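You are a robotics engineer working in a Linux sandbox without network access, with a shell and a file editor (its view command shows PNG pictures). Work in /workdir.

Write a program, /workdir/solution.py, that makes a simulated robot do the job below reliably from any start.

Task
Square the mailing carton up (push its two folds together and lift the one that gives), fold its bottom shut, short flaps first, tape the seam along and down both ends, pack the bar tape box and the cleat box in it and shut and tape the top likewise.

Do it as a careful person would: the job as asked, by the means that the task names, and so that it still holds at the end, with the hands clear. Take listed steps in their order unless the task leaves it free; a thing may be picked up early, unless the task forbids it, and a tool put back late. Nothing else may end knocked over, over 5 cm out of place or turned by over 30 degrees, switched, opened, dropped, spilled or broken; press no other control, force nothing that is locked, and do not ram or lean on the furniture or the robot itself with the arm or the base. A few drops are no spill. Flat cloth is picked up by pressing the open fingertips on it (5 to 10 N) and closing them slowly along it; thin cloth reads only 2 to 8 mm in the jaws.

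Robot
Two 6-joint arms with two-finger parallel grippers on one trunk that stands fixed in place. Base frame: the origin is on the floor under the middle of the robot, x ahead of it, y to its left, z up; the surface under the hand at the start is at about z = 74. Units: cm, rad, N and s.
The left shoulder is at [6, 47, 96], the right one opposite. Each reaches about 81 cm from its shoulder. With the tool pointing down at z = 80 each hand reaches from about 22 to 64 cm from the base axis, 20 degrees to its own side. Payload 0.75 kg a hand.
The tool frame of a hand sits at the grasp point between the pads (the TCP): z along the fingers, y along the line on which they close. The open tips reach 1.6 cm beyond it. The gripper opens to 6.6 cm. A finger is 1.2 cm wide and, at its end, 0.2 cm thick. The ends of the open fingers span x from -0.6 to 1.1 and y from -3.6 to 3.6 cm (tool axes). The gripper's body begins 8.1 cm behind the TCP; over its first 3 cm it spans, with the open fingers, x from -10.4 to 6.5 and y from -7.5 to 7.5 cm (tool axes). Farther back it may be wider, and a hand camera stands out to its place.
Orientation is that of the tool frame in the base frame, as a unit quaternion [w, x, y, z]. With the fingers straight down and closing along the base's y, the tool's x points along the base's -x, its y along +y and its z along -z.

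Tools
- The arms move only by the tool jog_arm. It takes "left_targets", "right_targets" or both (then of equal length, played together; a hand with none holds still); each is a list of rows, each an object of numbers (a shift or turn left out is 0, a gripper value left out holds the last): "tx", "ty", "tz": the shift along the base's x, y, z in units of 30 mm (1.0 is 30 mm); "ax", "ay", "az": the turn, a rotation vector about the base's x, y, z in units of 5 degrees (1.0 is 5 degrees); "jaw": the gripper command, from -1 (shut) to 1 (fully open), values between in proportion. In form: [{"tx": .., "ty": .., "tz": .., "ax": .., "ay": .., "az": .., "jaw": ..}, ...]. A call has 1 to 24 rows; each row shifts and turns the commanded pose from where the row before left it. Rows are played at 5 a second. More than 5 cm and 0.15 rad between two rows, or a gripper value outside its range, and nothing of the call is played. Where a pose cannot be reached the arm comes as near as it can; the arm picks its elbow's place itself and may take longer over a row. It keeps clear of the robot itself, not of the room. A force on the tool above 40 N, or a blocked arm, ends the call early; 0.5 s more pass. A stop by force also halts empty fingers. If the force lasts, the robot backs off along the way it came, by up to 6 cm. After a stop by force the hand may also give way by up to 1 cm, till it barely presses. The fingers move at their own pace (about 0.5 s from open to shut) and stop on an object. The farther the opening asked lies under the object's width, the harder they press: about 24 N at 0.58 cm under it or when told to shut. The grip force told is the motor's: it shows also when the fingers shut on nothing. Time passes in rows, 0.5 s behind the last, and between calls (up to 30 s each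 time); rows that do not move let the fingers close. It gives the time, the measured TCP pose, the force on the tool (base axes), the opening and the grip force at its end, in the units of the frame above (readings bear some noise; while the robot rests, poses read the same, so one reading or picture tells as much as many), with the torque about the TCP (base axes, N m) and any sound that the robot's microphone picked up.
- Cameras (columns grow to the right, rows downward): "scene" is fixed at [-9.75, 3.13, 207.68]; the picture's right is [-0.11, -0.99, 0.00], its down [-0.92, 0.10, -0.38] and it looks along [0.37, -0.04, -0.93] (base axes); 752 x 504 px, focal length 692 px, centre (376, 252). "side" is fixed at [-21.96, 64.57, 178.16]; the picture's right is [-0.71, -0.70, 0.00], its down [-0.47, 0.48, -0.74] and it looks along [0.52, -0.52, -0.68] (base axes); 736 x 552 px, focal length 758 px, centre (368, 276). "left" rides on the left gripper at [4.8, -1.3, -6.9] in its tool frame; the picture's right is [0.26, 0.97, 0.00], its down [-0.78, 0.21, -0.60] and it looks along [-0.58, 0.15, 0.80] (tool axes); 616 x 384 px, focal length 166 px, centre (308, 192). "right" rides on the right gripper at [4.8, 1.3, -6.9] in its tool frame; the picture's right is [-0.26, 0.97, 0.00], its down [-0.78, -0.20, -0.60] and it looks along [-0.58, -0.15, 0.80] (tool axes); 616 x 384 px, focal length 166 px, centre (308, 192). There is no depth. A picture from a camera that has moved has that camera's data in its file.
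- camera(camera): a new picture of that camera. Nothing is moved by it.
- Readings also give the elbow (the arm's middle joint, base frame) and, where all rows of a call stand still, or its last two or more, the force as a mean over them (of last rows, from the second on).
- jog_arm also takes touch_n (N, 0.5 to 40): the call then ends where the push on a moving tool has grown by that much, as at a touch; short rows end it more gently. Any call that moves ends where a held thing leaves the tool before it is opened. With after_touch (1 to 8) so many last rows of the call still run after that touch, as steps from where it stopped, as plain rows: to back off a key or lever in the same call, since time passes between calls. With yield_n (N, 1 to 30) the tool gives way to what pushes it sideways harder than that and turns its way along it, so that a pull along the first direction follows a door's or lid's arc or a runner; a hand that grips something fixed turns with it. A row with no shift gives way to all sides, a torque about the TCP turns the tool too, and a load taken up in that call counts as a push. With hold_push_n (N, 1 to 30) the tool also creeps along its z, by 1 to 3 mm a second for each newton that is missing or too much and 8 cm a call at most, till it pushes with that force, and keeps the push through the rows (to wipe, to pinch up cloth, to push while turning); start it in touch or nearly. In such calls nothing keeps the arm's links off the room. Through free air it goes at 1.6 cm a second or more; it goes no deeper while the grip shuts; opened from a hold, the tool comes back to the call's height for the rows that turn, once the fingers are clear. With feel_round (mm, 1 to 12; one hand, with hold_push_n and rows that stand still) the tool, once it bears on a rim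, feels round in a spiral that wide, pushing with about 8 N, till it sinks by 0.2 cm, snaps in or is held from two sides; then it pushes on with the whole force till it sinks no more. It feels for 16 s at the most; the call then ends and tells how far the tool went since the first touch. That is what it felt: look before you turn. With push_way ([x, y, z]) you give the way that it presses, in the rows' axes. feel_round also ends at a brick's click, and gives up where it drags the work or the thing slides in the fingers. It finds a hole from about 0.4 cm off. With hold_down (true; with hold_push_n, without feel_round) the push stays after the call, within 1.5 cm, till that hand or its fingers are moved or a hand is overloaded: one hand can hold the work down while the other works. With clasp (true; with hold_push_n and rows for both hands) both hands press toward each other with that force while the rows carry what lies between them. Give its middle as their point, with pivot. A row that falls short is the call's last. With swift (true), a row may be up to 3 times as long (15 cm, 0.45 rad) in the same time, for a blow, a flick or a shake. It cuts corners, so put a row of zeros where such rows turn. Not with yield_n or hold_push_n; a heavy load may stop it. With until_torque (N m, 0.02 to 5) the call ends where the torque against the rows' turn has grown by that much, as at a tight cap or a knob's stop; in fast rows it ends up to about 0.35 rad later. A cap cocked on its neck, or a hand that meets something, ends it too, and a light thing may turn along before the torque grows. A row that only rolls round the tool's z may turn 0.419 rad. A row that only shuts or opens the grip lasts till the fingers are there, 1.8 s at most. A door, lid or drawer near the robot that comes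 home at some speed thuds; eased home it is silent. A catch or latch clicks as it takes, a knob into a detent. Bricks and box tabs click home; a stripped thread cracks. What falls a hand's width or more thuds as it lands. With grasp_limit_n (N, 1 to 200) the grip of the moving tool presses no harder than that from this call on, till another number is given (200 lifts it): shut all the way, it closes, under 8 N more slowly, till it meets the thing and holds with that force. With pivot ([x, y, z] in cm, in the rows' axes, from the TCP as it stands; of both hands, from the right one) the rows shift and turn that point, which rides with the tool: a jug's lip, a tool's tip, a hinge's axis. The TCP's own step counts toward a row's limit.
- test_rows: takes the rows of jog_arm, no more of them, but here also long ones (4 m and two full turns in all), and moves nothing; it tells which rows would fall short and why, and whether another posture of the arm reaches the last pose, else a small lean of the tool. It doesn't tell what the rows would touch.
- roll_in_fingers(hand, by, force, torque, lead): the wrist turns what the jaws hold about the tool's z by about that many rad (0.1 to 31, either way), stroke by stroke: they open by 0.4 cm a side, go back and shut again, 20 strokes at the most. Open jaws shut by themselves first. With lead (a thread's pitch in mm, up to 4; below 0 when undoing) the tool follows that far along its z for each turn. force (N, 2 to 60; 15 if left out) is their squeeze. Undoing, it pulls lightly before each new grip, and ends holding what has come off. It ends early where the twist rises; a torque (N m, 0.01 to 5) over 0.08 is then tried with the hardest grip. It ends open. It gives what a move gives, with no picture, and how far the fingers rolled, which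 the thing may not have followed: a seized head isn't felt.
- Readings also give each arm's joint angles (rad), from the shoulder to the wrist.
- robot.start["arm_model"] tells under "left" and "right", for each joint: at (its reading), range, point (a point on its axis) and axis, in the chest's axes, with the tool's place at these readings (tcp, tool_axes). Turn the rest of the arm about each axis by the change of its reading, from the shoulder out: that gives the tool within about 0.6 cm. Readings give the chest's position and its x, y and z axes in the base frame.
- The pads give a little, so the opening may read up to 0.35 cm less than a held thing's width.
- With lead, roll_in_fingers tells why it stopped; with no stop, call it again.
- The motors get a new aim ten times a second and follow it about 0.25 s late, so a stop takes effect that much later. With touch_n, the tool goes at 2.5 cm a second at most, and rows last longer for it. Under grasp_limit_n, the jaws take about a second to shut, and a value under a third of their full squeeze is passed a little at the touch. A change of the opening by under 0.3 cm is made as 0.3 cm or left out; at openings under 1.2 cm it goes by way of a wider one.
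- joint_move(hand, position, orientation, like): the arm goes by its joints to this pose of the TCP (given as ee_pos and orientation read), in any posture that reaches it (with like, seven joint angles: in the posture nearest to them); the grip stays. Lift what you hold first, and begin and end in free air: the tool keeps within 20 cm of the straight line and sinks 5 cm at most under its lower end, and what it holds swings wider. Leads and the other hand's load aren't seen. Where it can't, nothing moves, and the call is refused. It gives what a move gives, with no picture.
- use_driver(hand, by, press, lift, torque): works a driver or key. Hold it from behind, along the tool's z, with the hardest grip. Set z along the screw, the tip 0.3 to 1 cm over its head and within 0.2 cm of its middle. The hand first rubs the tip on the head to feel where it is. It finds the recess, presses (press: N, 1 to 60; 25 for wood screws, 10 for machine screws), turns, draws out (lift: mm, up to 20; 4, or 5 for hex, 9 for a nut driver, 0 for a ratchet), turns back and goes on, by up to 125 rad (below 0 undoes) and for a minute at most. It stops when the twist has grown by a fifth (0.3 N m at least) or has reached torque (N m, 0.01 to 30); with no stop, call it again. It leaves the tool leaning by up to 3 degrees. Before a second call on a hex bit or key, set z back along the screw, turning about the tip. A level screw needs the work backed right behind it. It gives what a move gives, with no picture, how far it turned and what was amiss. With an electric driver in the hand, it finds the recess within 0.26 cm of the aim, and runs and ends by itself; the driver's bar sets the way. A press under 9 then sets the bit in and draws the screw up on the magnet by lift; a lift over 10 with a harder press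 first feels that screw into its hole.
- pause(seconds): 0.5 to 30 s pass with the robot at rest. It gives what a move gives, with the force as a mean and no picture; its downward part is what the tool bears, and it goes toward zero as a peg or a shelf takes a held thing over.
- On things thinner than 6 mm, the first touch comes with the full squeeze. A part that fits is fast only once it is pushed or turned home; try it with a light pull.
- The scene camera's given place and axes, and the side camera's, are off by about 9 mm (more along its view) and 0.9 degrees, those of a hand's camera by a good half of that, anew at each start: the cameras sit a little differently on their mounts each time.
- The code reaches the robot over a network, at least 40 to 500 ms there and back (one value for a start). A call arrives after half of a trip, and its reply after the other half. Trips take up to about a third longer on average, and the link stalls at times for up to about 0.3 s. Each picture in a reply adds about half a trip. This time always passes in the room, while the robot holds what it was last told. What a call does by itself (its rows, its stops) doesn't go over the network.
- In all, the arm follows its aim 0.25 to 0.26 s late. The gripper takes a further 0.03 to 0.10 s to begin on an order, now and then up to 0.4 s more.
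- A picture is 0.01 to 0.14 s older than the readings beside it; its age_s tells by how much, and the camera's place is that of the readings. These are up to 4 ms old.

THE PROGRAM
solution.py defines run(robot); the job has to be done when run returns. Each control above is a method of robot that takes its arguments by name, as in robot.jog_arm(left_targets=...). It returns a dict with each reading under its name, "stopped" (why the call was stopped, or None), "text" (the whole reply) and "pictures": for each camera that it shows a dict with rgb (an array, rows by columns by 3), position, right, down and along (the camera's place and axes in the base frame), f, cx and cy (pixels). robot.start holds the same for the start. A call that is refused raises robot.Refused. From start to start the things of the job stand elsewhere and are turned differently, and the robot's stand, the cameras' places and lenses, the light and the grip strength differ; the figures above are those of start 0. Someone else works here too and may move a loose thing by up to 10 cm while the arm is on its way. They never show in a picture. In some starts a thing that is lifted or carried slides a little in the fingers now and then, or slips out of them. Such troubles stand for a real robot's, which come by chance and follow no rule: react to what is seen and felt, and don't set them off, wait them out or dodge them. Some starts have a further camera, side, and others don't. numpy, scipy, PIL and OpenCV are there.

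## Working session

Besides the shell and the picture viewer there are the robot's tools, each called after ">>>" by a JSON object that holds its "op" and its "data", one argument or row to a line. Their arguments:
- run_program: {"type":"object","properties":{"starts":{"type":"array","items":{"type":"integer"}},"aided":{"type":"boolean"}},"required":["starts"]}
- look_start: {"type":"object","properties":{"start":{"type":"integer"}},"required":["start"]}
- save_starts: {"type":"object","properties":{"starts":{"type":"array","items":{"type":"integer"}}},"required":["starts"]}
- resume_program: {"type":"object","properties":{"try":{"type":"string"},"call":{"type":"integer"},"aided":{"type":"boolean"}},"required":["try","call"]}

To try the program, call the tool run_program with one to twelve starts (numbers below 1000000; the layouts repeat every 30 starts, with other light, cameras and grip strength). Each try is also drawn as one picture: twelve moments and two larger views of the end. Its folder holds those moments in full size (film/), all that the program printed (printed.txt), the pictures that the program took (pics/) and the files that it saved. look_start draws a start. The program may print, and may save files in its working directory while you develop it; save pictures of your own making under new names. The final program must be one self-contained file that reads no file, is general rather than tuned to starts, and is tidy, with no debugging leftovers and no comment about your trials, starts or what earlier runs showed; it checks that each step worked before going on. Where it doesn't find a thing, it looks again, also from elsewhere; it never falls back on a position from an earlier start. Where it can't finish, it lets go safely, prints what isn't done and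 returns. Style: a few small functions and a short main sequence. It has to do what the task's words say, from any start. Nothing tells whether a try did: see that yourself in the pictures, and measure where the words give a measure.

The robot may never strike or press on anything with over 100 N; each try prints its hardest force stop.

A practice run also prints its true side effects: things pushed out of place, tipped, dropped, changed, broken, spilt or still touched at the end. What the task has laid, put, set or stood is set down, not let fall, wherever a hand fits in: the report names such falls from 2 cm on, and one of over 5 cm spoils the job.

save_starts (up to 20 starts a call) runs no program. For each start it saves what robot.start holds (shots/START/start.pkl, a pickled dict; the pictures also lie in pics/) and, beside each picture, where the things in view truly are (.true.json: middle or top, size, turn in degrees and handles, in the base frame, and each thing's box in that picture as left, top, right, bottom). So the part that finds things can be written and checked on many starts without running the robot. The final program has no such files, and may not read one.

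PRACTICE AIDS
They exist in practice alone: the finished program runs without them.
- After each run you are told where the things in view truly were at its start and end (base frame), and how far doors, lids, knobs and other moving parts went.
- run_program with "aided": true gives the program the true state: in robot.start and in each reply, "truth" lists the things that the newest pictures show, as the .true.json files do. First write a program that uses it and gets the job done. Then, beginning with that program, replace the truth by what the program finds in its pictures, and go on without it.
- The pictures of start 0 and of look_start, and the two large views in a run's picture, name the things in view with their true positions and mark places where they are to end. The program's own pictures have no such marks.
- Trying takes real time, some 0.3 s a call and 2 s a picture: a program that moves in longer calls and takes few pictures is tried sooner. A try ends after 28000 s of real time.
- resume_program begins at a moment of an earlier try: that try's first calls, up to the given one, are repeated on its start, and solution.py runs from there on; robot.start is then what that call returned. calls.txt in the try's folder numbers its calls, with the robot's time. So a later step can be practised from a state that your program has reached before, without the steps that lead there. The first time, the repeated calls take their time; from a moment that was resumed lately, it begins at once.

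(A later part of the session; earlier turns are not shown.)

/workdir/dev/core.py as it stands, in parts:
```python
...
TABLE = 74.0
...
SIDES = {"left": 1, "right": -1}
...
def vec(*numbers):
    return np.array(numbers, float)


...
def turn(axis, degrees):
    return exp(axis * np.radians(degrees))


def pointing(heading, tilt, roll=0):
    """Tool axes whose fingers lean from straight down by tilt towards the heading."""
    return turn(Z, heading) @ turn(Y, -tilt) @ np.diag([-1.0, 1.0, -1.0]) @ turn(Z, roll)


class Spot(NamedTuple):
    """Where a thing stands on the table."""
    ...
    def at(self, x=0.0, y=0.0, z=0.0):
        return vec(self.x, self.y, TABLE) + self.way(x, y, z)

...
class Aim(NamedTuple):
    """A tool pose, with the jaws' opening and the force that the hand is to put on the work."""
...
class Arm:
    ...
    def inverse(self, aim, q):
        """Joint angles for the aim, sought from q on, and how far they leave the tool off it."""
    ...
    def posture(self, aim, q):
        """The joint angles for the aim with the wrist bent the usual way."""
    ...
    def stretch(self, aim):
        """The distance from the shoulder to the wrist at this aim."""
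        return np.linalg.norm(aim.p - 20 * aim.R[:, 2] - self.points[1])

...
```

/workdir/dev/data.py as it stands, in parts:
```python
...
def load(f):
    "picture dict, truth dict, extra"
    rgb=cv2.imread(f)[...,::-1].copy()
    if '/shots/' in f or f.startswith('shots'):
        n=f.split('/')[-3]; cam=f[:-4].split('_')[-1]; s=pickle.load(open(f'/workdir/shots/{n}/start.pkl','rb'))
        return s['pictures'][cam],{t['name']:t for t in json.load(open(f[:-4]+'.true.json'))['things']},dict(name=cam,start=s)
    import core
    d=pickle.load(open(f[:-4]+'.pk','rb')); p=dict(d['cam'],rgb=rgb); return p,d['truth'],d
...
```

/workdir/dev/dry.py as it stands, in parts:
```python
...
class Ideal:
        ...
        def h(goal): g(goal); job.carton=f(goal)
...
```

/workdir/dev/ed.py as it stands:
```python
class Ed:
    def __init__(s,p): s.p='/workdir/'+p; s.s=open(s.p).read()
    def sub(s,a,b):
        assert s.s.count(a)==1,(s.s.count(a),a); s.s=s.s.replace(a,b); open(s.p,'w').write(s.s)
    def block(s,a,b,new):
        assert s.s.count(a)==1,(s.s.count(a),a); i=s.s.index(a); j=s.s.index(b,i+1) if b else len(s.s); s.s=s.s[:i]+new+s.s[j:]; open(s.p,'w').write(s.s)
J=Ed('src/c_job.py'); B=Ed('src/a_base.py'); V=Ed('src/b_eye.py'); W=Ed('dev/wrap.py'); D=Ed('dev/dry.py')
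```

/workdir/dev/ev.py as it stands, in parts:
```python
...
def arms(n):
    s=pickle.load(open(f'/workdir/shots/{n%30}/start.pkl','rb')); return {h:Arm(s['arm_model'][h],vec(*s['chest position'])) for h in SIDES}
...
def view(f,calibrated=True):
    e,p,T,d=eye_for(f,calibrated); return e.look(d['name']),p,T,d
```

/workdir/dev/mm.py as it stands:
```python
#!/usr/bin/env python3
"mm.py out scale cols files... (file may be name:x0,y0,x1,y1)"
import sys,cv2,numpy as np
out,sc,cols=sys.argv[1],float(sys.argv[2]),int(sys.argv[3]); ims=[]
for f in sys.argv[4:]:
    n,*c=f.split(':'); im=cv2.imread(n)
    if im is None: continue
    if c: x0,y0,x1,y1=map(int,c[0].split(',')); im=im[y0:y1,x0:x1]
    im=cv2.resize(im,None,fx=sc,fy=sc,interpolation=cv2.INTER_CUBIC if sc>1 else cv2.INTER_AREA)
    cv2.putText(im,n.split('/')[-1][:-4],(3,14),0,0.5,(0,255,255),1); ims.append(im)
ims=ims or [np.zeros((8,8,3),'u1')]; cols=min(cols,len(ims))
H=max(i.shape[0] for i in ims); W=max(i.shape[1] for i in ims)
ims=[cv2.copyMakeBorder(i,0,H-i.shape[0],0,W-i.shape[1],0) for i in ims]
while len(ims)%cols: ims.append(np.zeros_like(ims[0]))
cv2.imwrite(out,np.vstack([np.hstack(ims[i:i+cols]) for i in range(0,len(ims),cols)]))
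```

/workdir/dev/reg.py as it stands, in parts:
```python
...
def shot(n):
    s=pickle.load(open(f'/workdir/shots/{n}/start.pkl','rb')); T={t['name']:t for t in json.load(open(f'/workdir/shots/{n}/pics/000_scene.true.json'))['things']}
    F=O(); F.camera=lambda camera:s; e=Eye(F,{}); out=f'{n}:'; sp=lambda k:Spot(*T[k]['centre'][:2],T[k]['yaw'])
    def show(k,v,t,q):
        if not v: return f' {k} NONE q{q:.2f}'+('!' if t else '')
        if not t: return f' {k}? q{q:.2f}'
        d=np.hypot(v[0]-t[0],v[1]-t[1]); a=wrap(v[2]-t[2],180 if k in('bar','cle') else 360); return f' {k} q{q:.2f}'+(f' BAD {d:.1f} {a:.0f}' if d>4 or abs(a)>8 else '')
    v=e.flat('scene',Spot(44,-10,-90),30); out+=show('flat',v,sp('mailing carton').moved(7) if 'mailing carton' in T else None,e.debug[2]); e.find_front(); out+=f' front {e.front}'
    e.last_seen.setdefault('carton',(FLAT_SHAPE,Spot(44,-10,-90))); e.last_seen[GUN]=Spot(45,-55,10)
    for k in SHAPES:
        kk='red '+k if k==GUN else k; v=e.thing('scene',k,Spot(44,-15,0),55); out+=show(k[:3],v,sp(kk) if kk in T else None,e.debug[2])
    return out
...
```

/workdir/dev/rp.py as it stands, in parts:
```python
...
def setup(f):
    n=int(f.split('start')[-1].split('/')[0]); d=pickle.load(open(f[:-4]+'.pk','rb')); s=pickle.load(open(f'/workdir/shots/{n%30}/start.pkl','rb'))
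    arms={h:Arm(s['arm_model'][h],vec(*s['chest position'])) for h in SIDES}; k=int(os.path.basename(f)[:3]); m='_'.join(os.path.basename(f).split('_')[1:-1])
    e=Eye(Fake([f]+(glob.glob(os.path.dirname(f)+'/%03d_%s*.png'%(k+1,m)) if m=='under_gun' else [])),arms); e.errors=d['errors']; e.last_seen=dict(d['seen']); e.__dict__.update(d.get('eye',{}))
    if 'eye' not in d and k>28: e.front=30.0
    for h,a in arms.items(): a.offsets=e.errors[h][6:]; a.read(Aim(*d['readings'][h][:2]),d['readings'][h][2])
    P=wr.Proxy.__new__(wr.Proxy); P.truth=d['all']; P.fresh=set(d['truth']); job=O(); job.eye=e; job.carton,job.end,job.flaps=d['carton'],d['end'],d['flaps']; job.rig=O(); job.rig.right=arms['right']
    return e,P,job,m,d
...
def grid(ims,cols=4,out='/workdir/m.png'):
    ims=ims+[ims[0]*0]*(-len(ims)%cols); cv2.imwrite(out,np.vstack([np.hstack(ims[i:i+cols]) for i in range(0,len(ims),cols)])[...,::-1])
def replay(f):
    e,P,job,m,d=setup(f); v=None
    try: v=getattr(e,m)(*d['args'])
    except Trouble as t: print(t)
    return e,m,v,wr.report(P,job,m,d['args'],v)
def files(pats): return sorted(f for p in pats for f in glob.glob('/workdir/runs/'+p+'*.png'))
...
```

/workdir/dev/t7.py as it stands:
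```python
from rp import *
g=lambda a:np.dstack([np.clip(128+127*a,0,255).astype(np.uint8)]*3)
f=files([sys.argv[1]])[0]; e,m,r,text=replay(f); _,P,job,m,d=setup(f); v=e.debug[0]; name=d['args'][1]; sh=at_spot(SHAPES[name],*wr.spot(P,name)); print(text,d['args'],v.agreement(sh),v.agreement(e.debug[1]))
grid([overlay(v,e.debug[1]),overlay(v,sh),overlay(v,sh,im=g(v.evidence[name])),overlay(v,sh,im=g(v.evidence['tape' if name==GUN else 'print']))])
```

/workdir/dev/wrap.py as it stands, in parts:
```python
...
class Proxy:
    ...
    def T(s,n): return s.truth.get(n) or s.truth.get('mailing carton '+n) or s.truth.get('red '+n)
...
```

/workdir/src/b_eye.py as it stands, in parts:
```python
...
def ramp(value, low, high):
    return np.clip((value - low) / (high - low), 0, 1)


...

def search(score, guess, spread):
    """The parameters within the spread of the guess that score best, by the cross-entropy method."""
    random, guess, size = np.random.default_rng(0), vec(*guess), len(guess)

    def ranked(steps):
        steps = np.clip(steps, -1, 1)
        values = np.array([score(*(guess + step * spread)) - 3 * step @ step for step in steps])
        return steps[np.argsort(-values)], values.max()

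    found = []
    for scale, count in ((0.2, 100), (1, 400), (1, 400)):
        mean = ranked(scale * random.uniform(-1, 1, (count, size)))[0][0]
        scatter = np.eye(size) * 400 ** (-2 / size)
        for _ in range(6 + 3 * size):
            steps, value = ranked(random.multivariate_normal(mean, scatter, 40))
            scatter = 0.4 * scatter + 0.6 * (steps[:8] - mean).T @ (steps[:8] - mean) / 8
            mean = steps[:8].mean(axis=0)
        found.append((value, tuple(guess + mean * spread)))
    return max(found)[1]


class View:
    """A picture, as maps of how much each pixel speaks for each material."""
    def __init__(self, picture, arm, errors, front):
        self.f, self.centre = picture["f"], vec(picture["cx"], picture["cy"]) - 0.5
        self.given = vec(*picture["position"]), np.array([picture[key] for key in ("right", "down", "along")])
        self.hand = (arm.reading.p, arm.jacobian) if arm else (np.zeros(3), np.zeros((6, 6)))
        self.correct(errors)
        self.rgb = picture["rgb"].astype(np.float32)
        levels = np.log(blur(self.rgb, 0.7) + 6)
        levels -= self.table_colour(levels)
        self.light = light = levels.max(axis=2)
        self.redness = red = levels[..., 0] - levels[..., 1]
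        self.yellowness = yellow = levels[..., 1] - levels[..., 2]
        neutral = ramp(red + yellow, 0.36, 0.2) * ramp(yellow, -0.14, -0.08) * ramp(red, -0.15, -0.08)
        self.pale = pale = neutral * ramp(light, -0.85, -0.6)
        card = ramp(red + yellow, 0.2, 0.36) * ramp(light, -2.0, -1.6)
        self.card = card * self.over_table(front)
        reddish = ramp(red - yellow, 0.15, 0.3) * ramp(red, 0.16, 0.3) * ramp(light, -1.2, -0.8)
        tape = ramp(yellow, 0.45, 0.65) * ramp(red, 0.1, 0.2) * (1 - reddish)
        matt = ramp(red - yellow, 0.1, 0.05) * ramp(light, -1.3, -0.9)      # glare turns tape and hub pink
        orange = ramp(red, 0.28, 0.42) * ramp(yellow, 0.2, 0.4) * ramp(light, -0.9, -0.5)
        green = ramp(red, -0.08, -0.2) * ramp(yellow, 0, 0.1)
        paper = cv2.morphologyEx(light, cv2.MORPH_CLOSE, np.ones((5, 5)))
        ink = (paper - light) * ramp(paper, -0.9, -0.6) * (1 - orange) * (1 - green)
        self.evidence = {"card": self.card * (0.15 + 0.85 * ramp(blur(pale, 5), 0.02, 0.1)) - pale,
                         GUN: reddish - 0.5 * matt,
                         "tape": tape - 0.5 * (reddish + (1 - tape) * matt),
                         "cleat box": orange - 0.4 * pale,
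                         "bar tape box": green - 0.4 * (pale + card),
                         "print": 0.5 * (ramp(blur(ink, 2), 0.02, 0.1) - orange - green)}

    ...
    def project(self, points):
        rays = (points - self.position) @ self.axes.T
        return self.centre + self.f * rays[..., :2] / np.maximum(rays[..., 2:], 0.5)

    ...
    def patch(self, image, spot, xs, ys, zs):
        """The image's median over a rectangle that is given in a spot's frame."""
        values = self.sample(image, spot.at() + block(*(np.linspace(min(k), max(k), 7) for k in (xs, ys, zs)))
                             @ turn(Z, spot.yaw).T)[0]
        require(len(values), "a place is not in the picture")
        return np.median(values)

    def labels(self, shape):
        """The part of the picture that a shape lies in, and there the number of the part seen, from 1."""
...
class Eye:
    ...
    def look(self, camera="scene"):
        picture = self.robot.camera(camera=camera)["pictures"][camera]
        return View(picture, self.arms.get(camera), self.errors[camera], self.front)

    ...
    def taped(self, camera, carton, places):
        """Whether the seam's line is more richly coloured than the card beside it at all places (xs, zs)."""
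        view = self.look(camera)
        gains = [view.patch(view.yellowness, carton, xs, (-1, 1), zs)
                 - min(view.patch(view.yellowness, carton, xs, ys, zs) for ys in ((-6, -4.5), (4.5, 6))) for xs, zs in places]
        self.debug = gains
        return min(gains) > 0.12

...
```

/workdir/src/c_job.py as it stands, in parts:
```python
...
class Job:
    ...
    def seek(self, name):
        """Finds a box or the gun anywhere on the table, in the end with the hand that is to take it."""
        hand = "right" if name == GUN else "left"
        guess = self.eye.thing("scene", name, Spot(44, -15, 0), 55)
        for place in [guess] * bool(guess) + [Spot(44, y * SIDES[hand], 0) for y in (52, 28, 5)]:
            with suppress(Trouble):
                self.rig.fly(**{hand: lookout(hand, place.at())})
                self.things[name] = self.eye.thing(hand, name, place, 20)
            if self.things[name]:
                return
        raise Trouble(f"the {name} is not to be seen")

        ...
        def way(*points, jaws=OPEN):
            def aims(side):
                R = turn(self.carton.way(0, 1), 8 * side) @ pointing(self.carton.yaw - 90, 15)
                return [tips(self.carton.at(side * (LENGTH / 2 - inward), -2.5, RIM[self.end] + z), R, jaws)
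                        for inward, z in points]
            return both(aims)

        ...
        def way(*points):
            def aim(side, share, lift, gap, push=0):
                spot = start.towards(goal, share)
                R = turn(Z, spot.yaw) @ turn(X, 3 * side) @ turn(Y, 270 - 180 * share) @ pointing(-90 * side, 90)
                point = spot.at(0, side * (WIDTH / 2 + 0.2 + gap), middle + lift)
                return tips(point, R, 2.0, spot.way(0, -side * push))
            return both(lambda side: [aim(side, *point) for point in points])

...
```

>>> {"op": "resume_program", "data": {
  "try": "105_start20",
  "call": 166,
  "aided": true
}}

```text
start 20: the program ran to its end; ended at 1089 s after 322 calls; force stops 0; side effects: none; picture: runs/106_start20/film.png
truly, at the start (base frame, cm): mailing carton middle [45.1, -18.7, 74.2], turned -74.0 degrees; bar tape box middle [57.0, 7.0, 76.5], turned -90.0 degrees; mailing carton inside top [40.9, -19.9, 81.3], turned -74.0 degrees; cleat box middle [45.2, 9.9, 75.5], turned 6.0 degrees; mailing carton back bottom flap middle [40.7, -34.5, 75.1], turned to 0.0 degrees (shut 90.0, open 0.0); mailing carton back wall middle [49.0, -32.1, 75.1], turned to 178.0 degrees (shut 90.0, open 0.0); mailing carton front bottom flap middle [36.8, -21.1, 74.2], turned to 0.0 degrees (shut 90.0, open 0.0); mailing carton left bottom flap middle [36.4, -18.1, 74.8], turned to 0.0 degrees (shut 90.0, open 0.0); mailing carton right bottom flap middle [41.9, -37.3, 74.4], turned to -0.0 degrees (shut 90.0, open 0.0); mailing carton left wall middle [44.3, -15.8, 74.8], turned to 2.0 degrees (shut 90.0, open 0.0); mailing carton right wall middle [49.9, -35.0, 74.4], turned to 2.0 degrees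 (shut 90.0, open 0.0); mailing carton back top flap middle [57.3, -29.7, 75.1], turned to 0.0 degrees (shut 90.0, open 0.0); mailing carton front top flap middle [53.4, -16.3, 74.2], turned to 0.0 degrees (shut 90.0, open 0.0); mailing carton left top flap middle [52.2, -13.5, 74.8], turned to 0.0 degrees (shut 90.0, open 0.0); red tape gun middle [50.6, -51.9, 76.9], turned 14.0 degrees
truly, at the end (base frame, cm): mailing carton middle [38.5, -25.0, 79.2], turned 176.0 degrees; bar tape box middle [38.1, -17.5, 77.0], turned 85.0 degrees; mailing carton inside top [39.0, -17.8, 74.8], turned 176.0 degrees; cleat box middle [43.3, -16.8, 76.2], turned 85.0 degrees; mailing carton front top flap middle [38.7, -21.4, 84.3], turned to 90.3 degrees (shut 90.0, open 0.0); mailing carton right top flap middle [32.1, -17.2, 83.8], turned to 91.4 degrees (shut 90.0, open 0.0); mailing carton left top flap middle [45.3, -18.4, 83.9], turned to 90.6 degrees (shut 90.0, open 0.0); mailing carton back top flap middle [38.7, -14.2, 84.3], turned to 90.4 degrees (shut 90.0, open 0.0); mailing carton right wall middle [28.5, -17.1, 79.2], turned to 87.7 degrees (shut 90.0, open 0.0); mailing carton front bottom flap middle [38.7, -21.4, 74.2], turned to 90.0 degrees (shut 90.0, open 0.0); red tape gun middle [51.2, -51.7, 76.9], turned 15.0 degrees; mailing carton right bottom flap middle [32.1, -17.2, 74.5], turned to 89.7 degrees (shut 90.0, open 0.0); mailing carton left wall middle [48.9, -18.5, 79.2], turned to 87.7 degrees (shut 90.0, open 0.0); mailing carton left bottom flap middle [45.3, -18.4, 74.5], turned to 89.7 degrees (shut 90.0, open 0.0); mailing carton back wall middle [38.9, -10.6, 79.2], turned to 92.3 degrees (shut 90.0, open 0.0); mailing carton back bottom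 flap middle [38.7, -14.2, 74.2], turned to 90.0 degrees (shut 90.0, open 0.0)
truly, parts that move: mailing carton back bottom flap turns from 90 (shut) to 0 (open) degrees: 0 at the start, -2.8 to 90.4 on the way, 90 at the end; mailing carton back wall turns from 90 (shut) to 0 (open) degrees: 178 at the start, 45 to 178 on the way, 92.3 at the end; mailing carton front bottom flap turns from 90 (shut) to 0 (open) degrees: 0 at the start, -1.7 to 90.5 on the way, 90 at the end; mailing carton left bottom flap turns from 90 (shut) to 0 (open) degrees: 0 at the start, 0 to 153.3 on the way, 89.7 at the end; mailing carton right bottom flap turns from 90 (shut) to 0 (open) degrees: -0 at the start, -0 to 156.7 on the way, 89.7 at the end; mailing carton left wall turns from 90 (shut) to 0 (open) degrees: 2 at the start, 2 to 135 on the way, 87.7 at the end; mailing carton right wall turns from 90 (shut) to 0 (open) degrees: 2 at the start, 2 to 135 on the way, 87.7 at the end; mailing carton back top flap turns from 90 (shut) to 0 (open) degrees: 0 at the start, -1.7 to 90.4 on the way, 90.4 at the end
```

```bash
cd /workdir && cat runs/$(ls runs | tail -1)/log.txt | cut -c1-160
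```

```text
== tape1 166 t 403.5 real 0
   167 standing q1.08 (40.5,-7.3,84.9) e(-0.1,-0.1,-0.1) w90 90,90,-0,-1
   169 unmoved True 0.91,0.84 (-0.0,-0.2,-0.1)
   177 standing q0.85 (38.7,-17.4,175.7) e(-0.5,-0.3,-1.3) w87 90,90,-2,-1
   179 unmoved True 0.74,0.75 (0.0,-0.0,-0.0)
   185 seam_shut True -0.89,-0.71,-0.42,-0.28,-0.23,-0.19
   187 standing q0.86 (39.2,-17.9,173.1) e(-0.5,0.0,-0.9) w88 94,92,90,90
   189 thing r tap q0.67 (50.2,-52.2,373.4) e(-0.4,-0.3,-0.6)
   193 thing r tap q0.96 (50.2,-51.8,374.5) e(-0.4,0.1,0.5)
   195 thing r tap q0.97 (50.2,-51.9,374.3) e(-0.4,0.0,0.3)
   204 held_gun q0.70 (0.5,-0.2,1.1,27.6) e(-0.3,0.0,0.1)
   206 under_gun q0.75 (39.4,-17.9,173.1) e(-0.4,0.0,-0.9) w88 94,92,90,90
#208 press_on_wall:1186 R [ 55.  -21.  107.9] d[-0.1 -0.1  0.1] F[-14.  -4. -10.] T[-0.07 -0.1  -0.09] w2.17
      roller [14.3 -0.2 -4.6] u 175 lean 3 beta 28 (39.8,-17.9,174.0)
#210 press_on_wall:1187 R [ 53.6 -20.9 107.3] d[ 0.1 -0.2 -0.5] F[16.  5.  0.] T[-0.14  0.25 -0.02] w2.17
      roller [12.8 -0.2 -5.1] u 176 lean 3 beta 28 (39.8,-17.9,174.0)
#212 press_on_wall:1190 R [ 52.2 -20.7 107.8] d[ 0.2 -0.2 -0. ] F[15.  6. -1.] T[ 0.    0.05 -0.04] w2.17
      roller [11.5 -0.2 -4.7] u 175 lean 3 beta 27 (39.8,-17.9,174.0)
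#214 press_on_wall:1190 R [ 51.9 -20.9 108. ] d[ 0.5 -0.5  0.2] F[16.  5.  0.] T[ 0.06 -0.26 -0.07] w2.17
      roller [11.5 -0.6 -4.5] u 175 lean 3 beta 28 (39.8,-17.9,174.0)
#216 press_on_wall:1190 R [ 51.6 -21.1 108. ] d[ 0.8 -0.7  0.1] F[16.  4. -0.] T[ 0.   -0.45 -0.11] w2.17
      roller [11.7 -0.8 -4.6] u 174 lean 2 beta 28 (39.8,-17.9,174.0)
#218 press_on_wall:1190 R [ 51.1 -20.8 107.9] d[ 1.  -0.4  0.1] F[16.  4. -0.] T[-0.09 -0.56  0.02] w2.18
      roller [11.5 -0.7 -4.7] u 173 lean 2 beta 28 (39.8,-17.8,174.0)
#220 press_on_wall:1190 R [ 50.7 -20.7 107.9] d[ 1.1 -0.4  0.1] F[16.  3. -2.] T[-0.09 -0.6   0.05] w2.18
      roller [11.5 -0.7 -4.7] u 172 lean 2 beta 28 (39.8,-17.7,174.0)
#222 press_on_wall:1190 R [ 50.1 -20.4 107.8] d[ 1.2 -0.2 -0. ] F[16.  4. -1.] T[-0.14 -0.63  0.03] w2.22
      roller [11.5 -0.4 -4.8] u 170 lean 3 beta 27 (39.8,-17.7,174.0)
#224 press_on_wall:1190 R [ 49.6 -20.3 107.8] d[ 1.2 -0.2  0. ] F[17.  3. -1.] T[-0.09 -0.73  0.15] w2.26
      roller [11.5 -0.6 -4.8] u 168 lean 2 beta 28 (39.8,-17.7,174.0)
#226 press_on_wall:1190 R [ 49.3 -20.4 108. ] d[ 1.5 -0.3  0.2] F[19.  4. -2.] T[-0.04 -1.14  0.1 ] w2.26
      roller [11.5 -0.9 -4.6] u 167 lean 2 beta 28 (39.8,-17.7,174.0)
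   234 held_gun q0.71 (0.4,-0.1,1.5,29.9) e(-0.7,-0.3,-0.1)
   236 under_gun q0.53 (39.3,-17.8,173.1) e(-0.4,-0.0,-0.9) w88 94,92,90,90
   243 held_gun q0.70 (0.5,-0.2,1.4,28.8) e(-0.5,0.1,0.1)
   245 under_gun q0.67 (39.4,-17.7,173.3) e(-0.4,-0.0,-0.7) w88 93,92,90,90
#246 press_on_wall:1186 R [  8.1 -14.6 103. ] d[0.3 0.3 0.1] F[ 2.  1. -2.] T[0.02 0.29 0.13] w2.17
      roller [-14.    0.3  -1.1] u 118 lean 2 beta 28 (39.8,-17.7,174.0)
#248 press_on_wall:1187 R [  9.4 -15.2 102.5] d[-0.  -0.1 -0.4] F[-4.  6. -5.] T[-0.04  0.38 -0.19] w2.17
      roller [-12.8  -0.2  -1.7] u 119 lean 2 beta 28 (39.8,-17.7,174.0)
#250 press_on_wall:1190 R [ 10.8 -15.3 102.3] d[-0.3 -0.  -0.6] F[-6.  5. -5.] T[ 0.02  0.67 -0.27] w2.17
      roller [-11.6   0.1  -2.1] u 119 lean 3 beta 28 (39.8,-17.7,174.0)
#252 press_on_wall:1190 R [ 11.1 -15.4 102.4] d[-0.5 -0.1 -0.4] F[-8.  5. -4.] T[ 0.02  0.82 -0.28] w2.18
      roller [-11.7   0.3  -2.6] u 122 lean 3 beta 28 (39.8,-17.7,174.0)
#254 press_on_wall:1190 R [ 11.6 -15.7 102.5] d[-0.6 -0.2 -0.3] F[-8.  4. -5.] T[ 0.04  0.89 -0.31] w2.23
      roller [-11.6   0.5  -3. ] u 123 lean 4 beta 27 (39.8,-17.7,174.0)
#256 press_on_wall:1190 R [ 12.  -15.8 102.5] d[-0.8 -0.3 -0.4] F[-10.   5.  -4.] T[-0.03  1.12 -0.36] w2.26
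      roller [-11.8   0.7  -3.6] u 126 lean 5 beta 26 (39.8,-17.7,174.0)
   269 thing r tap q0.96 (50.7,-51.6,375.2) e(-0.4,0.2,0.2)
   272 standing q0.96 (39.4,-17.8,173.0) e(-0.4,-0.2,-1.0) w88 91,92,90,90
   273 taped True 0.54,0.59,0.63,0.65,0.65
   275 taped True 0.51
   279 taped True 0.33
== gun1 282 t 642.0 real 444
== over 283 t 644.4 real 446
   284 standing q0.96 (39.3,-17.8,172.9) e(-0.4,-0.2,-1.1) w88 91,92,90,90
   287 unmoved True 0.99,0.98 (-0.0,-0.0,0.0)
   294 standing q0.65 (39.5,-7.9,181.0) e(-0.8,-0.0,-1.0) w88 ?,90,90,?
   295 covered False -1.17,-0.50
== cleat 295 t 678.2 real 494
   296 standing q0.73 (39.8,-7.9,181.3) e(-0.5,-0.0,-0.7) w88 0,-0,1,0
   298 unmoved True 0.60,0.56 (-0.2,-0.0,-0.4)
   306 standing q0.96 (40.4,-0.7,91.2) e(-0.2,0.2,0.2) w88 -0,0,1,?
   308 thing l cle q0.48 (35.0,27.0,-90.3) e(0.0,-0.2,-0.3)
   310 thing l cle q-0.01 NONE true(39.4,18.8,-90.0)
   312 thing s cle q0.37 (39.4,18.5,269.8) e(-0.1,-0.1,-0.2)
   314 thing l cle q0.16 NONE true(39.5,18.6,-90.0)
   316 thing l cle q0.11 NONE true(39.5,18.6,-90.0)
   318 thing l cle q0.31 (39.5,18.2,269.3) e(0.0,-0.4,-0.7)
   320 thing l cle q0.48 (39.4,18.4,269.7) e(-0.1,-0.2,-0.3)
   322 thing l cle q0.46 (39.4,18.3,269.7) e(-0.1,-0.3,-0.3)
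   327 unmoved True 0.52,0.52 (0.0,-0.0,-0.2)
   336 packed True 0.06,0.09,0.17,0.29,0.62,0.78,0.82 804 [51.7, 27.3, 76.5] 0 [41.9, -4.8, 76.2] 0
== bar 337 t 776.9 real 638
   338 standing q0.98 (40.5,-0.8,90.8) e(-0.1,0.1,-0.2) w88 -0,0,1,?
   340 thing l bar q0.56 (51.7,26.9,-87.8) e(-0.0,-0.4,-0.8)
   342 thing l bar q0.52 (51.7,26.8,-87.9) e(-0.0,-0.5,-0.9)
   347 unmoved True 0.52,0.53 (0.0,-0.0,-0.2)
   362 packed True -0.88,-0.62,-0.44,0.20,0.42,0.65,0.77 805 [40.9, 0.0, 77.1] 4 [42.0, -5.3, 76.2] 0
== short2 363 t 828.0 real 721
   364 standing q0.99 (40.6,-1.0,90.5) e(-0.1,0.2,-0.5) w88 -0,0,1,?
   366 unmoved True 0.90,0.90 (0.0,0.0,0.1)
  STOP 368 stopped in row 4 (left hand): the held thing left the tool; the commanded pose is now the measured o
   373 standing q0.97 (41.1,-1.1,90.6) e(-0.1,0.3,-0.4) w88 88,87,0,?
   374 covered True -0.25,-0.31
== tape2 374 t 852.1 real 765
   375 standing q0.96 (41.1,-1.1,90.5) e(-0.1,0.3,-0.5) w88 88,87,0,?
   377 unmoved True 0.64,0.65 (-0.0,-0.0,-0.1)
   385 standing q0.79 (38.2,-17.4,176.3) e(-0.5,-0.2,-0.7) w88 88,87,-1,-0
   387 unmoved True 0.75,0.75 (-0.0,0.0,0.1)
   393 seam_shut True -0.84,-0.74,-0.38,-0.27,-0.22,-0.18
   395 standing q0.77 (38.2,-17.7,175.8) e(-0.5,0.1,-0.2) w88 93,92,90,90
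   398 thing r tap q0.97 (50.7,-51.7,375.0) e(-0.4,0.1,-0.0)
   400 thing r tap q0.97 (50.7,-51.7,375.1) e(-0.4,0.1,0.1)
   409 held_gun q0.71 (0.2,-0.2,1.5,30.9) e(-0.4,-0.5,-0.2)
   411 under_gun q0.80 (38.2,-17.8,175.7) e(-0.5,-0.0,-0.3) w88 93,92,90,90
#413 press_on_wall:1186 R [ 53.9 -20.7 101.1] d[-0.1 -0.  -0.1] F[-12.  -4.  -7.] T[-0.2  -0.09 -0.03] w2.17
      roller [14.4  0.6 -4.4] u 175 lean 6 beta 28 (38.7,-17.8,176.0)
#415 press_on_wall:1187 R [ 52.5 -20.9 100.7] d[ 0.1 -0.3 -0.5] F[13.  4. -3.] T[-0.15  0.19 -0.05] w2.17
      roller [12.8  0.4 -4.8] u 176 lean 6 beta 28 (38.7,-17.8,176.0)
#417 press_on_wall:1190 R [ 51.2 -20.8 101.3] d[ 0.4 -0.4  0.2] F[14.  4. -5.] T[-0.02 -0.16 -0.04] w2.17
      roller [11.6  0.3 -4.1] u 175 lean 6 beta 28 (38.7,-17.8,176.0)
#419 press_on_wall:1190 R [ 50.9 -21.  101.4] d[ 0.7 -0.6  0.2] F[14.  3. -2.] T[-0.01 -0.36 -0.02] w2.17
      roller [11.6  0.  -4.2] u 174 lean 6 beta 29 (38.7,-17.8,176.0)
#421 press_on_wall:1190 R [ 50.5 -21.1 101.4] d[ 1.  -0.8  0.3] F[15.  3. -4.] T[-0.01 -0.66 -0.1 ] w2.17
      roller [11.7 -0.  -4.2] u 173 lean 6 beta 29 (38.7,-17.8,176.0)
#423 press_on_wall:1190 R [ 50.  -20.9 101.1] d[ 1.  -0.6 -0.1] F[15.  3. -4.] T[-0.06 -0.58  0.  ] w2.18
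      roller [11.6  0.2 -4.4] u 172 lean 6 beta 28 (38.7,-17.8,176.0)
#425 press_on_wall:1190 R [ 49.5 -20.8 101.2] d[ 1.1 -0.5 -0. ] F[15.  3. -4.] T[-0.07 -0.63  0.04] w2.21
      roller [11.6  0.  -4.4] u 170 lean 5 beta 29 (38.7,-17.8,176.0)
#427 press_on_wall:1190 R [ 49.  -20.7 101.3] d[ 1.2 -0.5  0.1] F[16.  3. -4.] T[-0.09 -0.82  0.06] w2.24
      roller [11.5  0.1 -4.4] u 169 lean 6 beta 29 (38.7,-17.8,176.0)
#429 press_on_wall:1190 R [ 48.5 -20.6 101.3] d[ 1.3 -0.5  0.1] F[16.  3. -4.] T[-0.06 -0.87  0.06] w2.26
      roller [11.7  0.4 -4.3] u 167 lean 6 beta 28 (38.7,-17.8,176.0)
#431 press_on_wall:1190 R [ 48.2 -20.6 101.4] d[ 1.6 -0.5  0.2] F[18.  3. -5.] T[ 0.1  -1.29  0.02] w2.27
      roller [11.7  0.2 -4.2] u 167 lean 6 beta 28 (38.7,-17.8,176.0)
   439 held_gun q0.70 (0.4,-0.1,1.4,29.4) e(-0.7,-0.1,-0.0)
   441 under_gun q0.45 (37.9,-17.8,175.1) e(-0.8,0.0,-0.9) w88 93,92,90,90
   448 held_gun q0.71 (0.4,-0.2,1.6,29.9) e(-0.4,-0.2,-0.2)
   450 under_gun q0.67 (38.2,-17.8,175.6) e(-0.5,0.0,-0.4) w88 92,92,90,90
#451 press_on_wall:1186 R [  7.2 -16.1  96.1] d[0.6 0.4 0. ] F[-3.  6. -5.] T[-0.09  0.23 -0.18] w2.17
      roller [-14.    0.3  -1. ] u 118 lean 3 beta 28 (38.7,-17.8,176.0)
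#453 press_on_wall:1187 R [  8.4 -16.4  95.8] d[ 0.3  0.2 -0.3] F[-5.  4. -6.] T[-0.1   0.28 -0.2 ] w2.17
      roller [-12.7   0.5  -1.3] u 118 lean 4 beta 28 (38.7,-17.8,176.0)
#455 press_on_wall:1190 R [  9.7 -16.7  95.5] d[-0.   0.  -0.6] F[-5.  4. -7.] T[-0.07  0.47 -0.21] w2.17
      roller [-11.5   0.6  -1.8] u 119 lean 4 beta 28 (38.7,-17.8,176.0)
#457 press_on_wall:1190 R [ 10.1 -16.9  95.5] d[-0.2 -0.1 -0.6] F[-8.  4. -6.] T[ 0.08  0.63 -0.23] w2.18
      roller [-11.6   0.6  -2.4] u 121 lean 5 beta 28 (38.7,-17.8,176.0)
#459 press_on_wall:1190 R [ 10.6 -17.1  95.7] d[-0.4 -0.3 -0.4] F[-8.  4. -6.] T[ 0.05  0.78 -0.32] w2.22
      roller [-11.7   0.4  -2.9] u 124 lean 5 beta 28 (38.7,-17.8,176.0)
#461 press_on_wall:1190 R [ 11.  -17.2  95.8] d[-0.5 -0.3 -0.3] F[-9.  3. -6.] T[ 0.01  1.   -0.39] w2.27
      roller [-11.6   0.7  -3.3] u 125 lean 6 beta 27 (38.7,-17.8,176.0)
   474 thing r tap q0.97 (50.8,-51.6,375.2) e(-0.4,0.1,0.2)
   477 standing q0.91 (38.3,-17.9,176.1) e(-0.4,-0.1,0.1) w88 91,91,90,90
   478 taped True 0.56,0.61,0.63,0.64,0.66
   480 taped True 0.48
   484 taped True 0.55
== gun2 487 t 1086.8 real 1217
end 488 real 1219
```

```bash
cd /workdir
R=runs/106_start20; python3 dev/mm.py m.png 0.72 3 $R/275_taped_right.png $R/279_taped_right.png $R/273_taped_scene.png $R/480_taped_right.png $R/484_taped_right.png $R/478_taped_scene.png $R/314_thing_left.png $R/316_thing_left.png $R/362_packed_left.png
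```

```text
(no output)
```

View /workdir/m.png

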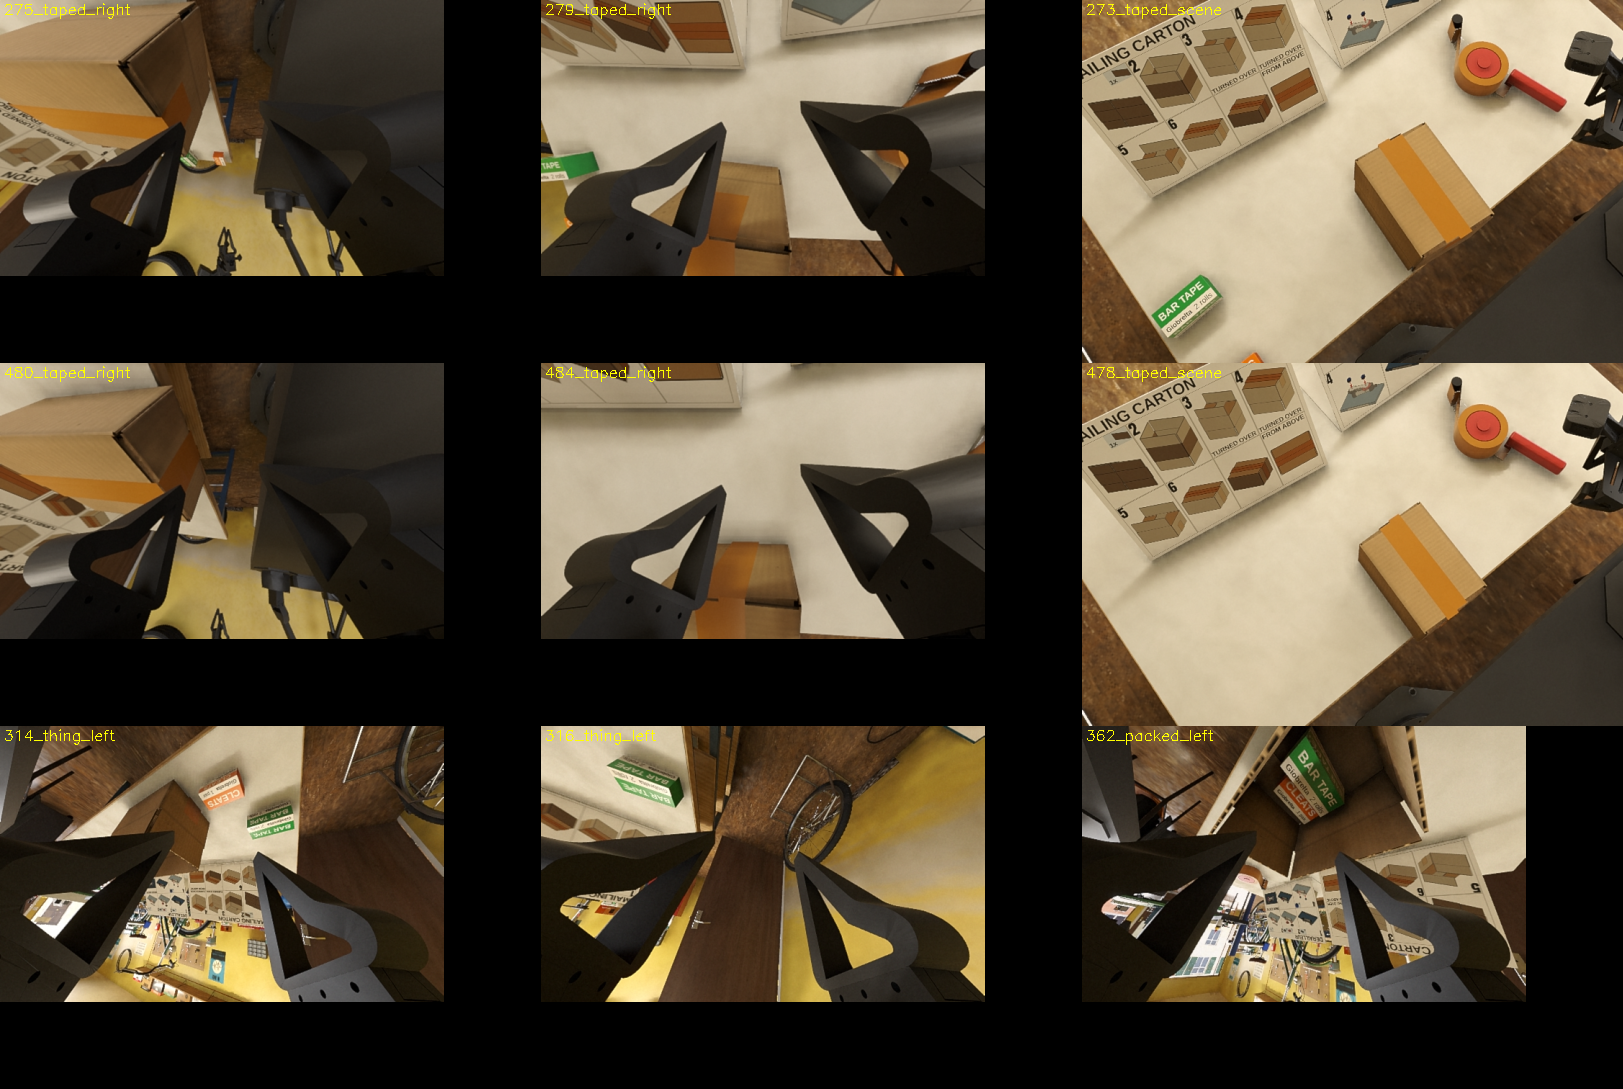

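```bash
cd /workdir && python3 dev/t7.py '106*/314' && cp m.png m2.png && python3 dev/t7.py '106*/318' && python3 -c "
import cv2,numpy as np; cv2.imwrite('m.png',np.vstack([cv2.imread('m2.png'),cv2.imread('m.png')]))"
```

```text
l cle q0.16 NONE true(39.5,18.6,-90.0) ('left', 'cleat box', Spot(x=np.float64(39.39353185431272), y=np.float64(18.470415151949513), yaw=np.float64(269.8172203547557)), 20) 346.96176 391.5987
l cle q0.31 (39.5,18.2,269.3) e(0.0,-0.4,-0.7) ('left', 'cleat box', Spot(x=44, y=28, yaw=0), 20) 744.1643 799.92303
```

View /workdir/m.png

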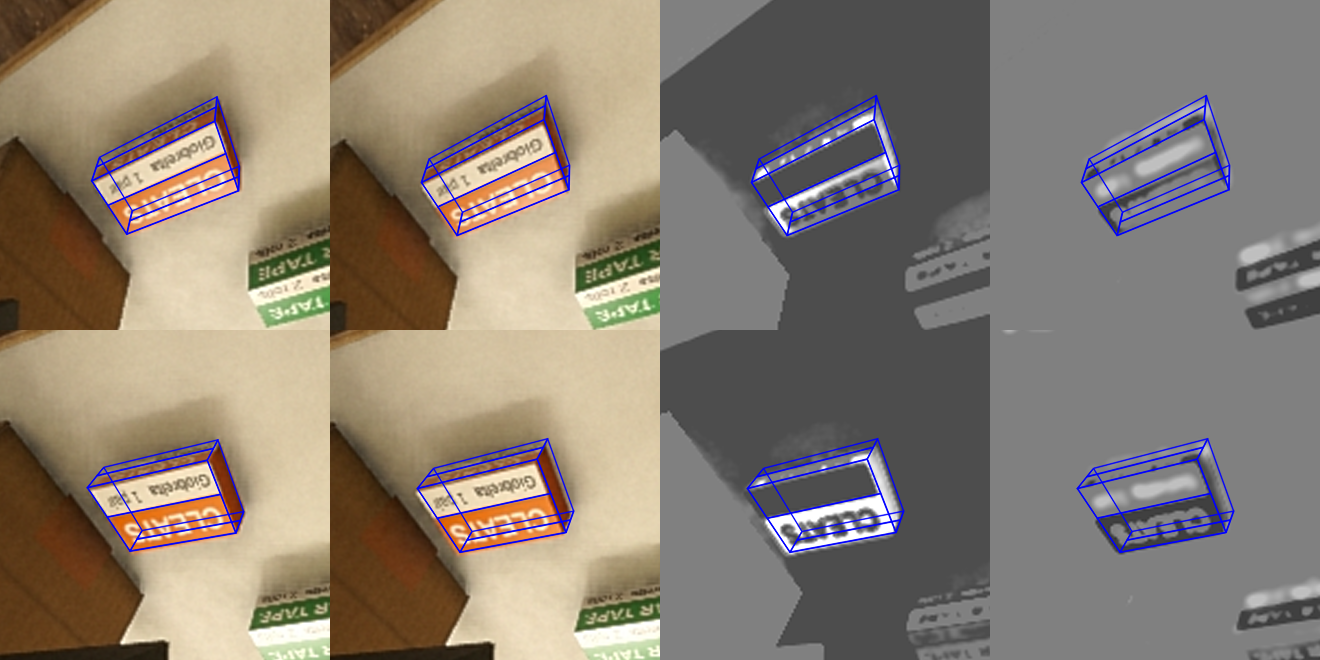

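```bash
cd /workdir && PYTHONPATH=dev python3 - <<'E'
from ed import *
V.sub("""        orange = ramp(red, 0.28, 0.42) * ramp(yellow, 0.2, 0.4) * ramp(light, -0.9, -0.5)
        green = ramp(red, -0.08, -0.2) * ramp(yellow, 0, 0.1)
        paper = cv2.morphologyEx(light, cv2.MORPH_CLOSE, np.ones((5, 5)))
""","""        orange = without_letters(ramp(red, 0.28, 0.42) * ramp(yellow, 0.12, 0.28) * ramp(light, -1.0, -0.6))
        green = without_letters(ramp(red, -0.08, -0.2) * ramp(yellow, 0, 0.1))
        paper = without_letters(light)
""")
V.sub('''"cleat box": orange - 0.4 * pale,
                         "bar tape box": green - 0.4 * (pale + card),''','''"cleat box": orange - 0.4 * (1 - orange) * pale,
                         "bar tape box": green - 0.4 * (1 - green) * (pale + card),''')
V.sub('''def search(score''','''def without_letters(image):
    return cv2.morphologyEx(image, cv2.MORPH_CLOSE, np.ones((5, 5)))


def search(score''')
V.sub("- min(view.patch(view.yellowness","- max(view.patch(view.yellowness")
J.sub("""[Spot(44, y * SIDES[hand], 0) for y in (52, 28, 5)]""","""[Spot(44, y, 0) for y in {"left": (25, 5), "right": (-54, -35)}[hand]]""")
E
python3 dev/rp.py '104*/03[2-8]' '104*/05' '104*/07[0]' '106*/3[0-2]*thing' '106*/34*thing' '106*/*taped' | cut -c1-110
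cat > dev/t8.py <<'E'
from rp import *
f=files(['106*/484'])[0]; e,P,job,m,d=setup(f); v=e.look('right'); arm=e.arms['right']; h=arm.pose
free=cv2.distanceTransform((cv2.dilate((v.light<-1.25).astype(np.uint8),np.ones((3,3)))==0).astype(np.uint8),cv2.DIST_L2,3)
mask=np.zeros(v.light.shape,np.uint8); cv2.fillPoly(mask,[np.array([(0,0),(616,0),(616,160),(480,135),(355,135),(362,165),(420,290),(470,384),(240,384),(228,330),(262,175),(250,165),(190,215),(80,235),(25,285),(0,340)])],1)
free=cv2.distanceTransform(np.pad(mask,1),cv2.DIST_L2,3)[1:-1,1:-1]
cp,ca=h.R.T@(v.position-h.p),v.axes@h.R; q0=arm.inverse(Aim(vec(35,-30,103),pointing(70,30)),arm.q)[0]
rng=np.random.default_rng(0)
for side in (1,-1):
  res=[]
  for _ in range(60000):
    t=(int(rng.integers(12,24))*side,int(rng.integers(-6,14)),int(rng.integers(0,9)),int(rng.integers(-18,18)*10),int(rng.integers(0,12)*5),int(rng.integers(-9,10)*15)); R=pointing(*t[3:]); sc=[]
    for c,rim in((Spot(38.5,-17.5,176),17.15),(Spot(41,-16,180),17.15),(Spot(38.5,-17.5,176),10.35)):
        p=c.at(*t[:2],rim+t[2]); v.position,v.axes=p+R@cp,ca@R.T
        pts=c.at()+block([side*10.35],(-6,0,6),(rim-1.4,rim-2.6))@turn(Z,c.yaw).T; u=np.rint(v.project(pts)).astype(int)
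        if (u<0).any() or (u>=(616,384)).any() or arm.stretch(Aim(p,R))>58: break
        ray=v.position-pts.mean(0); inc=ray@c.way(side)/np.linalg.norm(ray)
        body=np.array([p+R@b for b in block((-10.4,6.5),(-7.5,7.5),(-8,-14))]+[p+R@b for b in block((-1,1),(-3.6,3.6),[1.6])])
        if body[:,2].min()<TABLE+rim+1.5-2*0 or body[:,0].min()<12 or body[:,0].max()>66 or (body[:,0]>56.5)[body[:,2]<100].any() and 0: break
        sc.append(min(free[u[:,1],u[:,0]].min()/166*np.linalg.norm(ray)/2.5,inc/.55,1.3)-np.linalg.norm(ray)/100)
    else:
        if min(sc)>.3: res.append((min(sc),t))
  res.sort(reverse=True); n=0
  for s,t in res:
    a=Aim(Spot(38.5,-17.5,176).at(*t[:2],17.15+t[2]),pointing(*t[3:]))
    try: q=arm.posture(a,q0)
    except Trouble: continue
    if abs(q[5])<2.6 and q[4]>.3 and abs(q[3])<2: print(side,round(s,2),t,np.round(q,1),round(arm.stretch(a))); n+=1
    if n>6: break
E
python3 dev/t8.py
```

```text
104/032_thing_scene s bar q0.53 (56.9,6.7,-89.9) e(-0.1,-0.3,0.1) 4.6s
104/033_thing_scene s cle q0.56 (45.2,9.6,5.7) e(0.0,-0.3,-0.3) 5.8s
104/036_thing_left l cle q0.52 (45.3,9.4,5.6) e(0.1,-0.5,-0.4) 1.5s
104/038_thing_left l cle q0.50 (45.3,9.3,5.7) e(0.1,-0.6,-0.3) 1.6s
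104/053_thing_left l cle q0.54 (35.0,27.1,-90.5) e(0.0,-0.1,-0.5) 3.2s
104/055_thing_left l bar q0.76 (56.8,6.6,-92.6) e(-0.2,-0.4,-2.6) 1.7s
104/057_thing_left l bar q0.76 (56.8,6.6,-93.1) e(-0.2,-0.4,-3.1) 1.9s
104/070_thing_left l bar q0.64 (51.7,26.8,-87.1) e(0.0,-0.5,-0.1) 1.7s
106/273_taped_scene True 0.53,0.57,0.61,0.62,0.64 0.1s
106/275_taped_right True 0.48 0.0s
106/279_taped_right True 0.29 0.0s
106/308_thing_left l cle q0.56 (35.0,27.1,-90.4) e(0.0,-0.1,-0.4) 1.6s
106/310_thing_left l cle q0.01 NONE true(39.4,18.8,-90.0) 1.8s
106/312_thing_scene s cle q0.51 (39.4,18.5,-89.8) e(-0.1,-0.1,0.2) 5.7s
106/314_thing_left l cle q0.14 NONE true(39.5,18.6,-90.0) 2.8s
106/316_thing_left l cle q0.17 NONE true(39.5,18.6,-90.0) 4.2s
106/318_thing_left l cle q0.43 (39.5,18.3,269.4) e(0.0,-0.3,-0.6) 5.7s
106/320_thing_left l cle q0.56 (39.5,18.4,269.7) e(-0.0,-0.2,-0.3) 1.6s
106/322_thing_left l cle q0.50 (39.4,18.2,269.7) e(-0.1,-0.4,-0.3) 1.8s
106/340_thing_left l bar q0.65 (51.7,26.9,-87.9) e(-0.0,-0.4,-0.9) 1.7s
106/342_thing_left l bar q0.58 (51.7,26.8,-87.6) e(-0.0,-0.5,-0.6) 1.9s
106/478_taped_scene True 0.55,0.59,0.62,0.64,0.65 0.1s
106/480_taped_right True 0.47 0.0s
106/484_taped_right True 0.31 0.0s
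1 1.06 (12, -2, 6, 10, 40, 15) [ 1.3 -0.   2.1 -0.8  0.9  1.8] 35
1 1.03 (12, -4, 6, 0, 40, 0) [ 1.3  0.1  1.9 -0.8  1.1  1.7] 39
1 1.0 (12, -6, 6, 20, 40, 15) [ 1.3  0.   2.  -0.8  0.8  1.7] 37
1 0.99 (12, 5, 7, -30, 40, -30) [ 1.3 -0.   2.  -0.7  1.4  1.5] 37
1 0.97 (12, -6, 5, -20, 35, -45) [ 1.3  0.3  1.7 -0.6  1.3  1.1] 45
1 0.97 (12, 4, 6, 0, 40, 0) [ 1.3 -0.2  2.2 -0.8  1.   1.7] 32
1 0.97 (12, 2, 7, 40, 50, 45) [ 1.1 -0.4  2.5 -1.   0.4  2. ] 25
-1 0.78 (-15, 0, 5, 90, 45, -135) [0.3 0.5 1.3 0.8 1.2 2.4] 52
-1 0.62 (-13, 6, 4, 120, 10, -120) [0.4 0.6 1.1 0.2 1.5 2.5] 54
-1 0.57 (-13, -1, 7, 90, 35, -60) [ 0.4  0.5  1.2  0.6  1.2 -2.4] 52
-1 0.57 (-13, -2, 7, 90, 30, -60) [ 0.4  0.5  1.2  0.5  1.3 -2.3] 54
-1 0.56 (-14, 3, 7, 90, 40, -135) [0.3 0.5 1.3 0.7 1.2 2.4] 51
-1 0.56 (-13, 4, 5, 110, 20, -135) [0.4 0.6 1.1 0.4 1.5 2.3] 54
-1 0.55 (-20, 9, 6, 30, 30, -120) [ 0.3  0.4  1.5  0.1  0.8 -2.4] 49
```

```bash
cd /workdir && cat > dev/t9.py <<'E'
from rp import *
ims=[]
for n in range(30):
    s=pickle.load(open(f'/workdir/shots/{n}/start.pkl','rb')); p=s['pictures']['scene']; v=View(p,None,np.zeros(12),15)
    xs,ys=np.meshgrid(np.arange(90,45,-.3),np.arange(45,-75,-.4),indexing='ij'); u=v.project(np.dstack([xs,ys,xs*0+74])).astype(np.float32)
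    im=cv2.remap(p['rgb'],u[...,0],u[...,1],cv2.INTER_LINEAR)
    for x in (55,60,65,70): cv2.line(im,(0,int((90-x)/.3)),(300,int((90-x)/.3)),(0,0,255) if x!=60 else (255,0,0),1)
    for y in (-18,): cv2.line(im,(int((45-y)/.4),0),(int((45-y)/.4),150),(0,200,0),1)
    cv2.putText(im,str(n),(2,14),0,.5,(255,0,255),2); ims.append(im)
grid(ims,5)
E
python3 dev/t9.py; cat > dev/t7b.py <<'E'
from rp import *
f=files([sys.argv[1]])[0]; e,m,r,text=replay(f); v,sh=e.debug[:2]; w,l=v.labels(sh); print(text,[(m[:3],int((l==i+1).sum()),int(v.evidence[m][w][l==i+1].sum())) for i,(m,_) in enumerate(sh)])
k=l==1; print(np.percentile(v.redness[w][k],(10,50,90)),np.percentile(v.yellowness[w][k],(10,50,90)),np.percentile(v.light[w][k],(10,50,90)))
E
python3 dev/t7b.py '106*/314'
```

```text
l cle q0.14 NONE true(39.5,18.6,-90.0) [('cle', 1869, 486), ('pri', 1664, -5), ('cle', 1, 0), ('cle', 0, 0), ('pri', 0, 0), ('cle', 935, 171), ('cle', 176, 43), ('pri', 115, -13)]
[0.3  0.33 0.36] [0.36 0.4  0.46] [-0.83 -0.74 -0.66]
```

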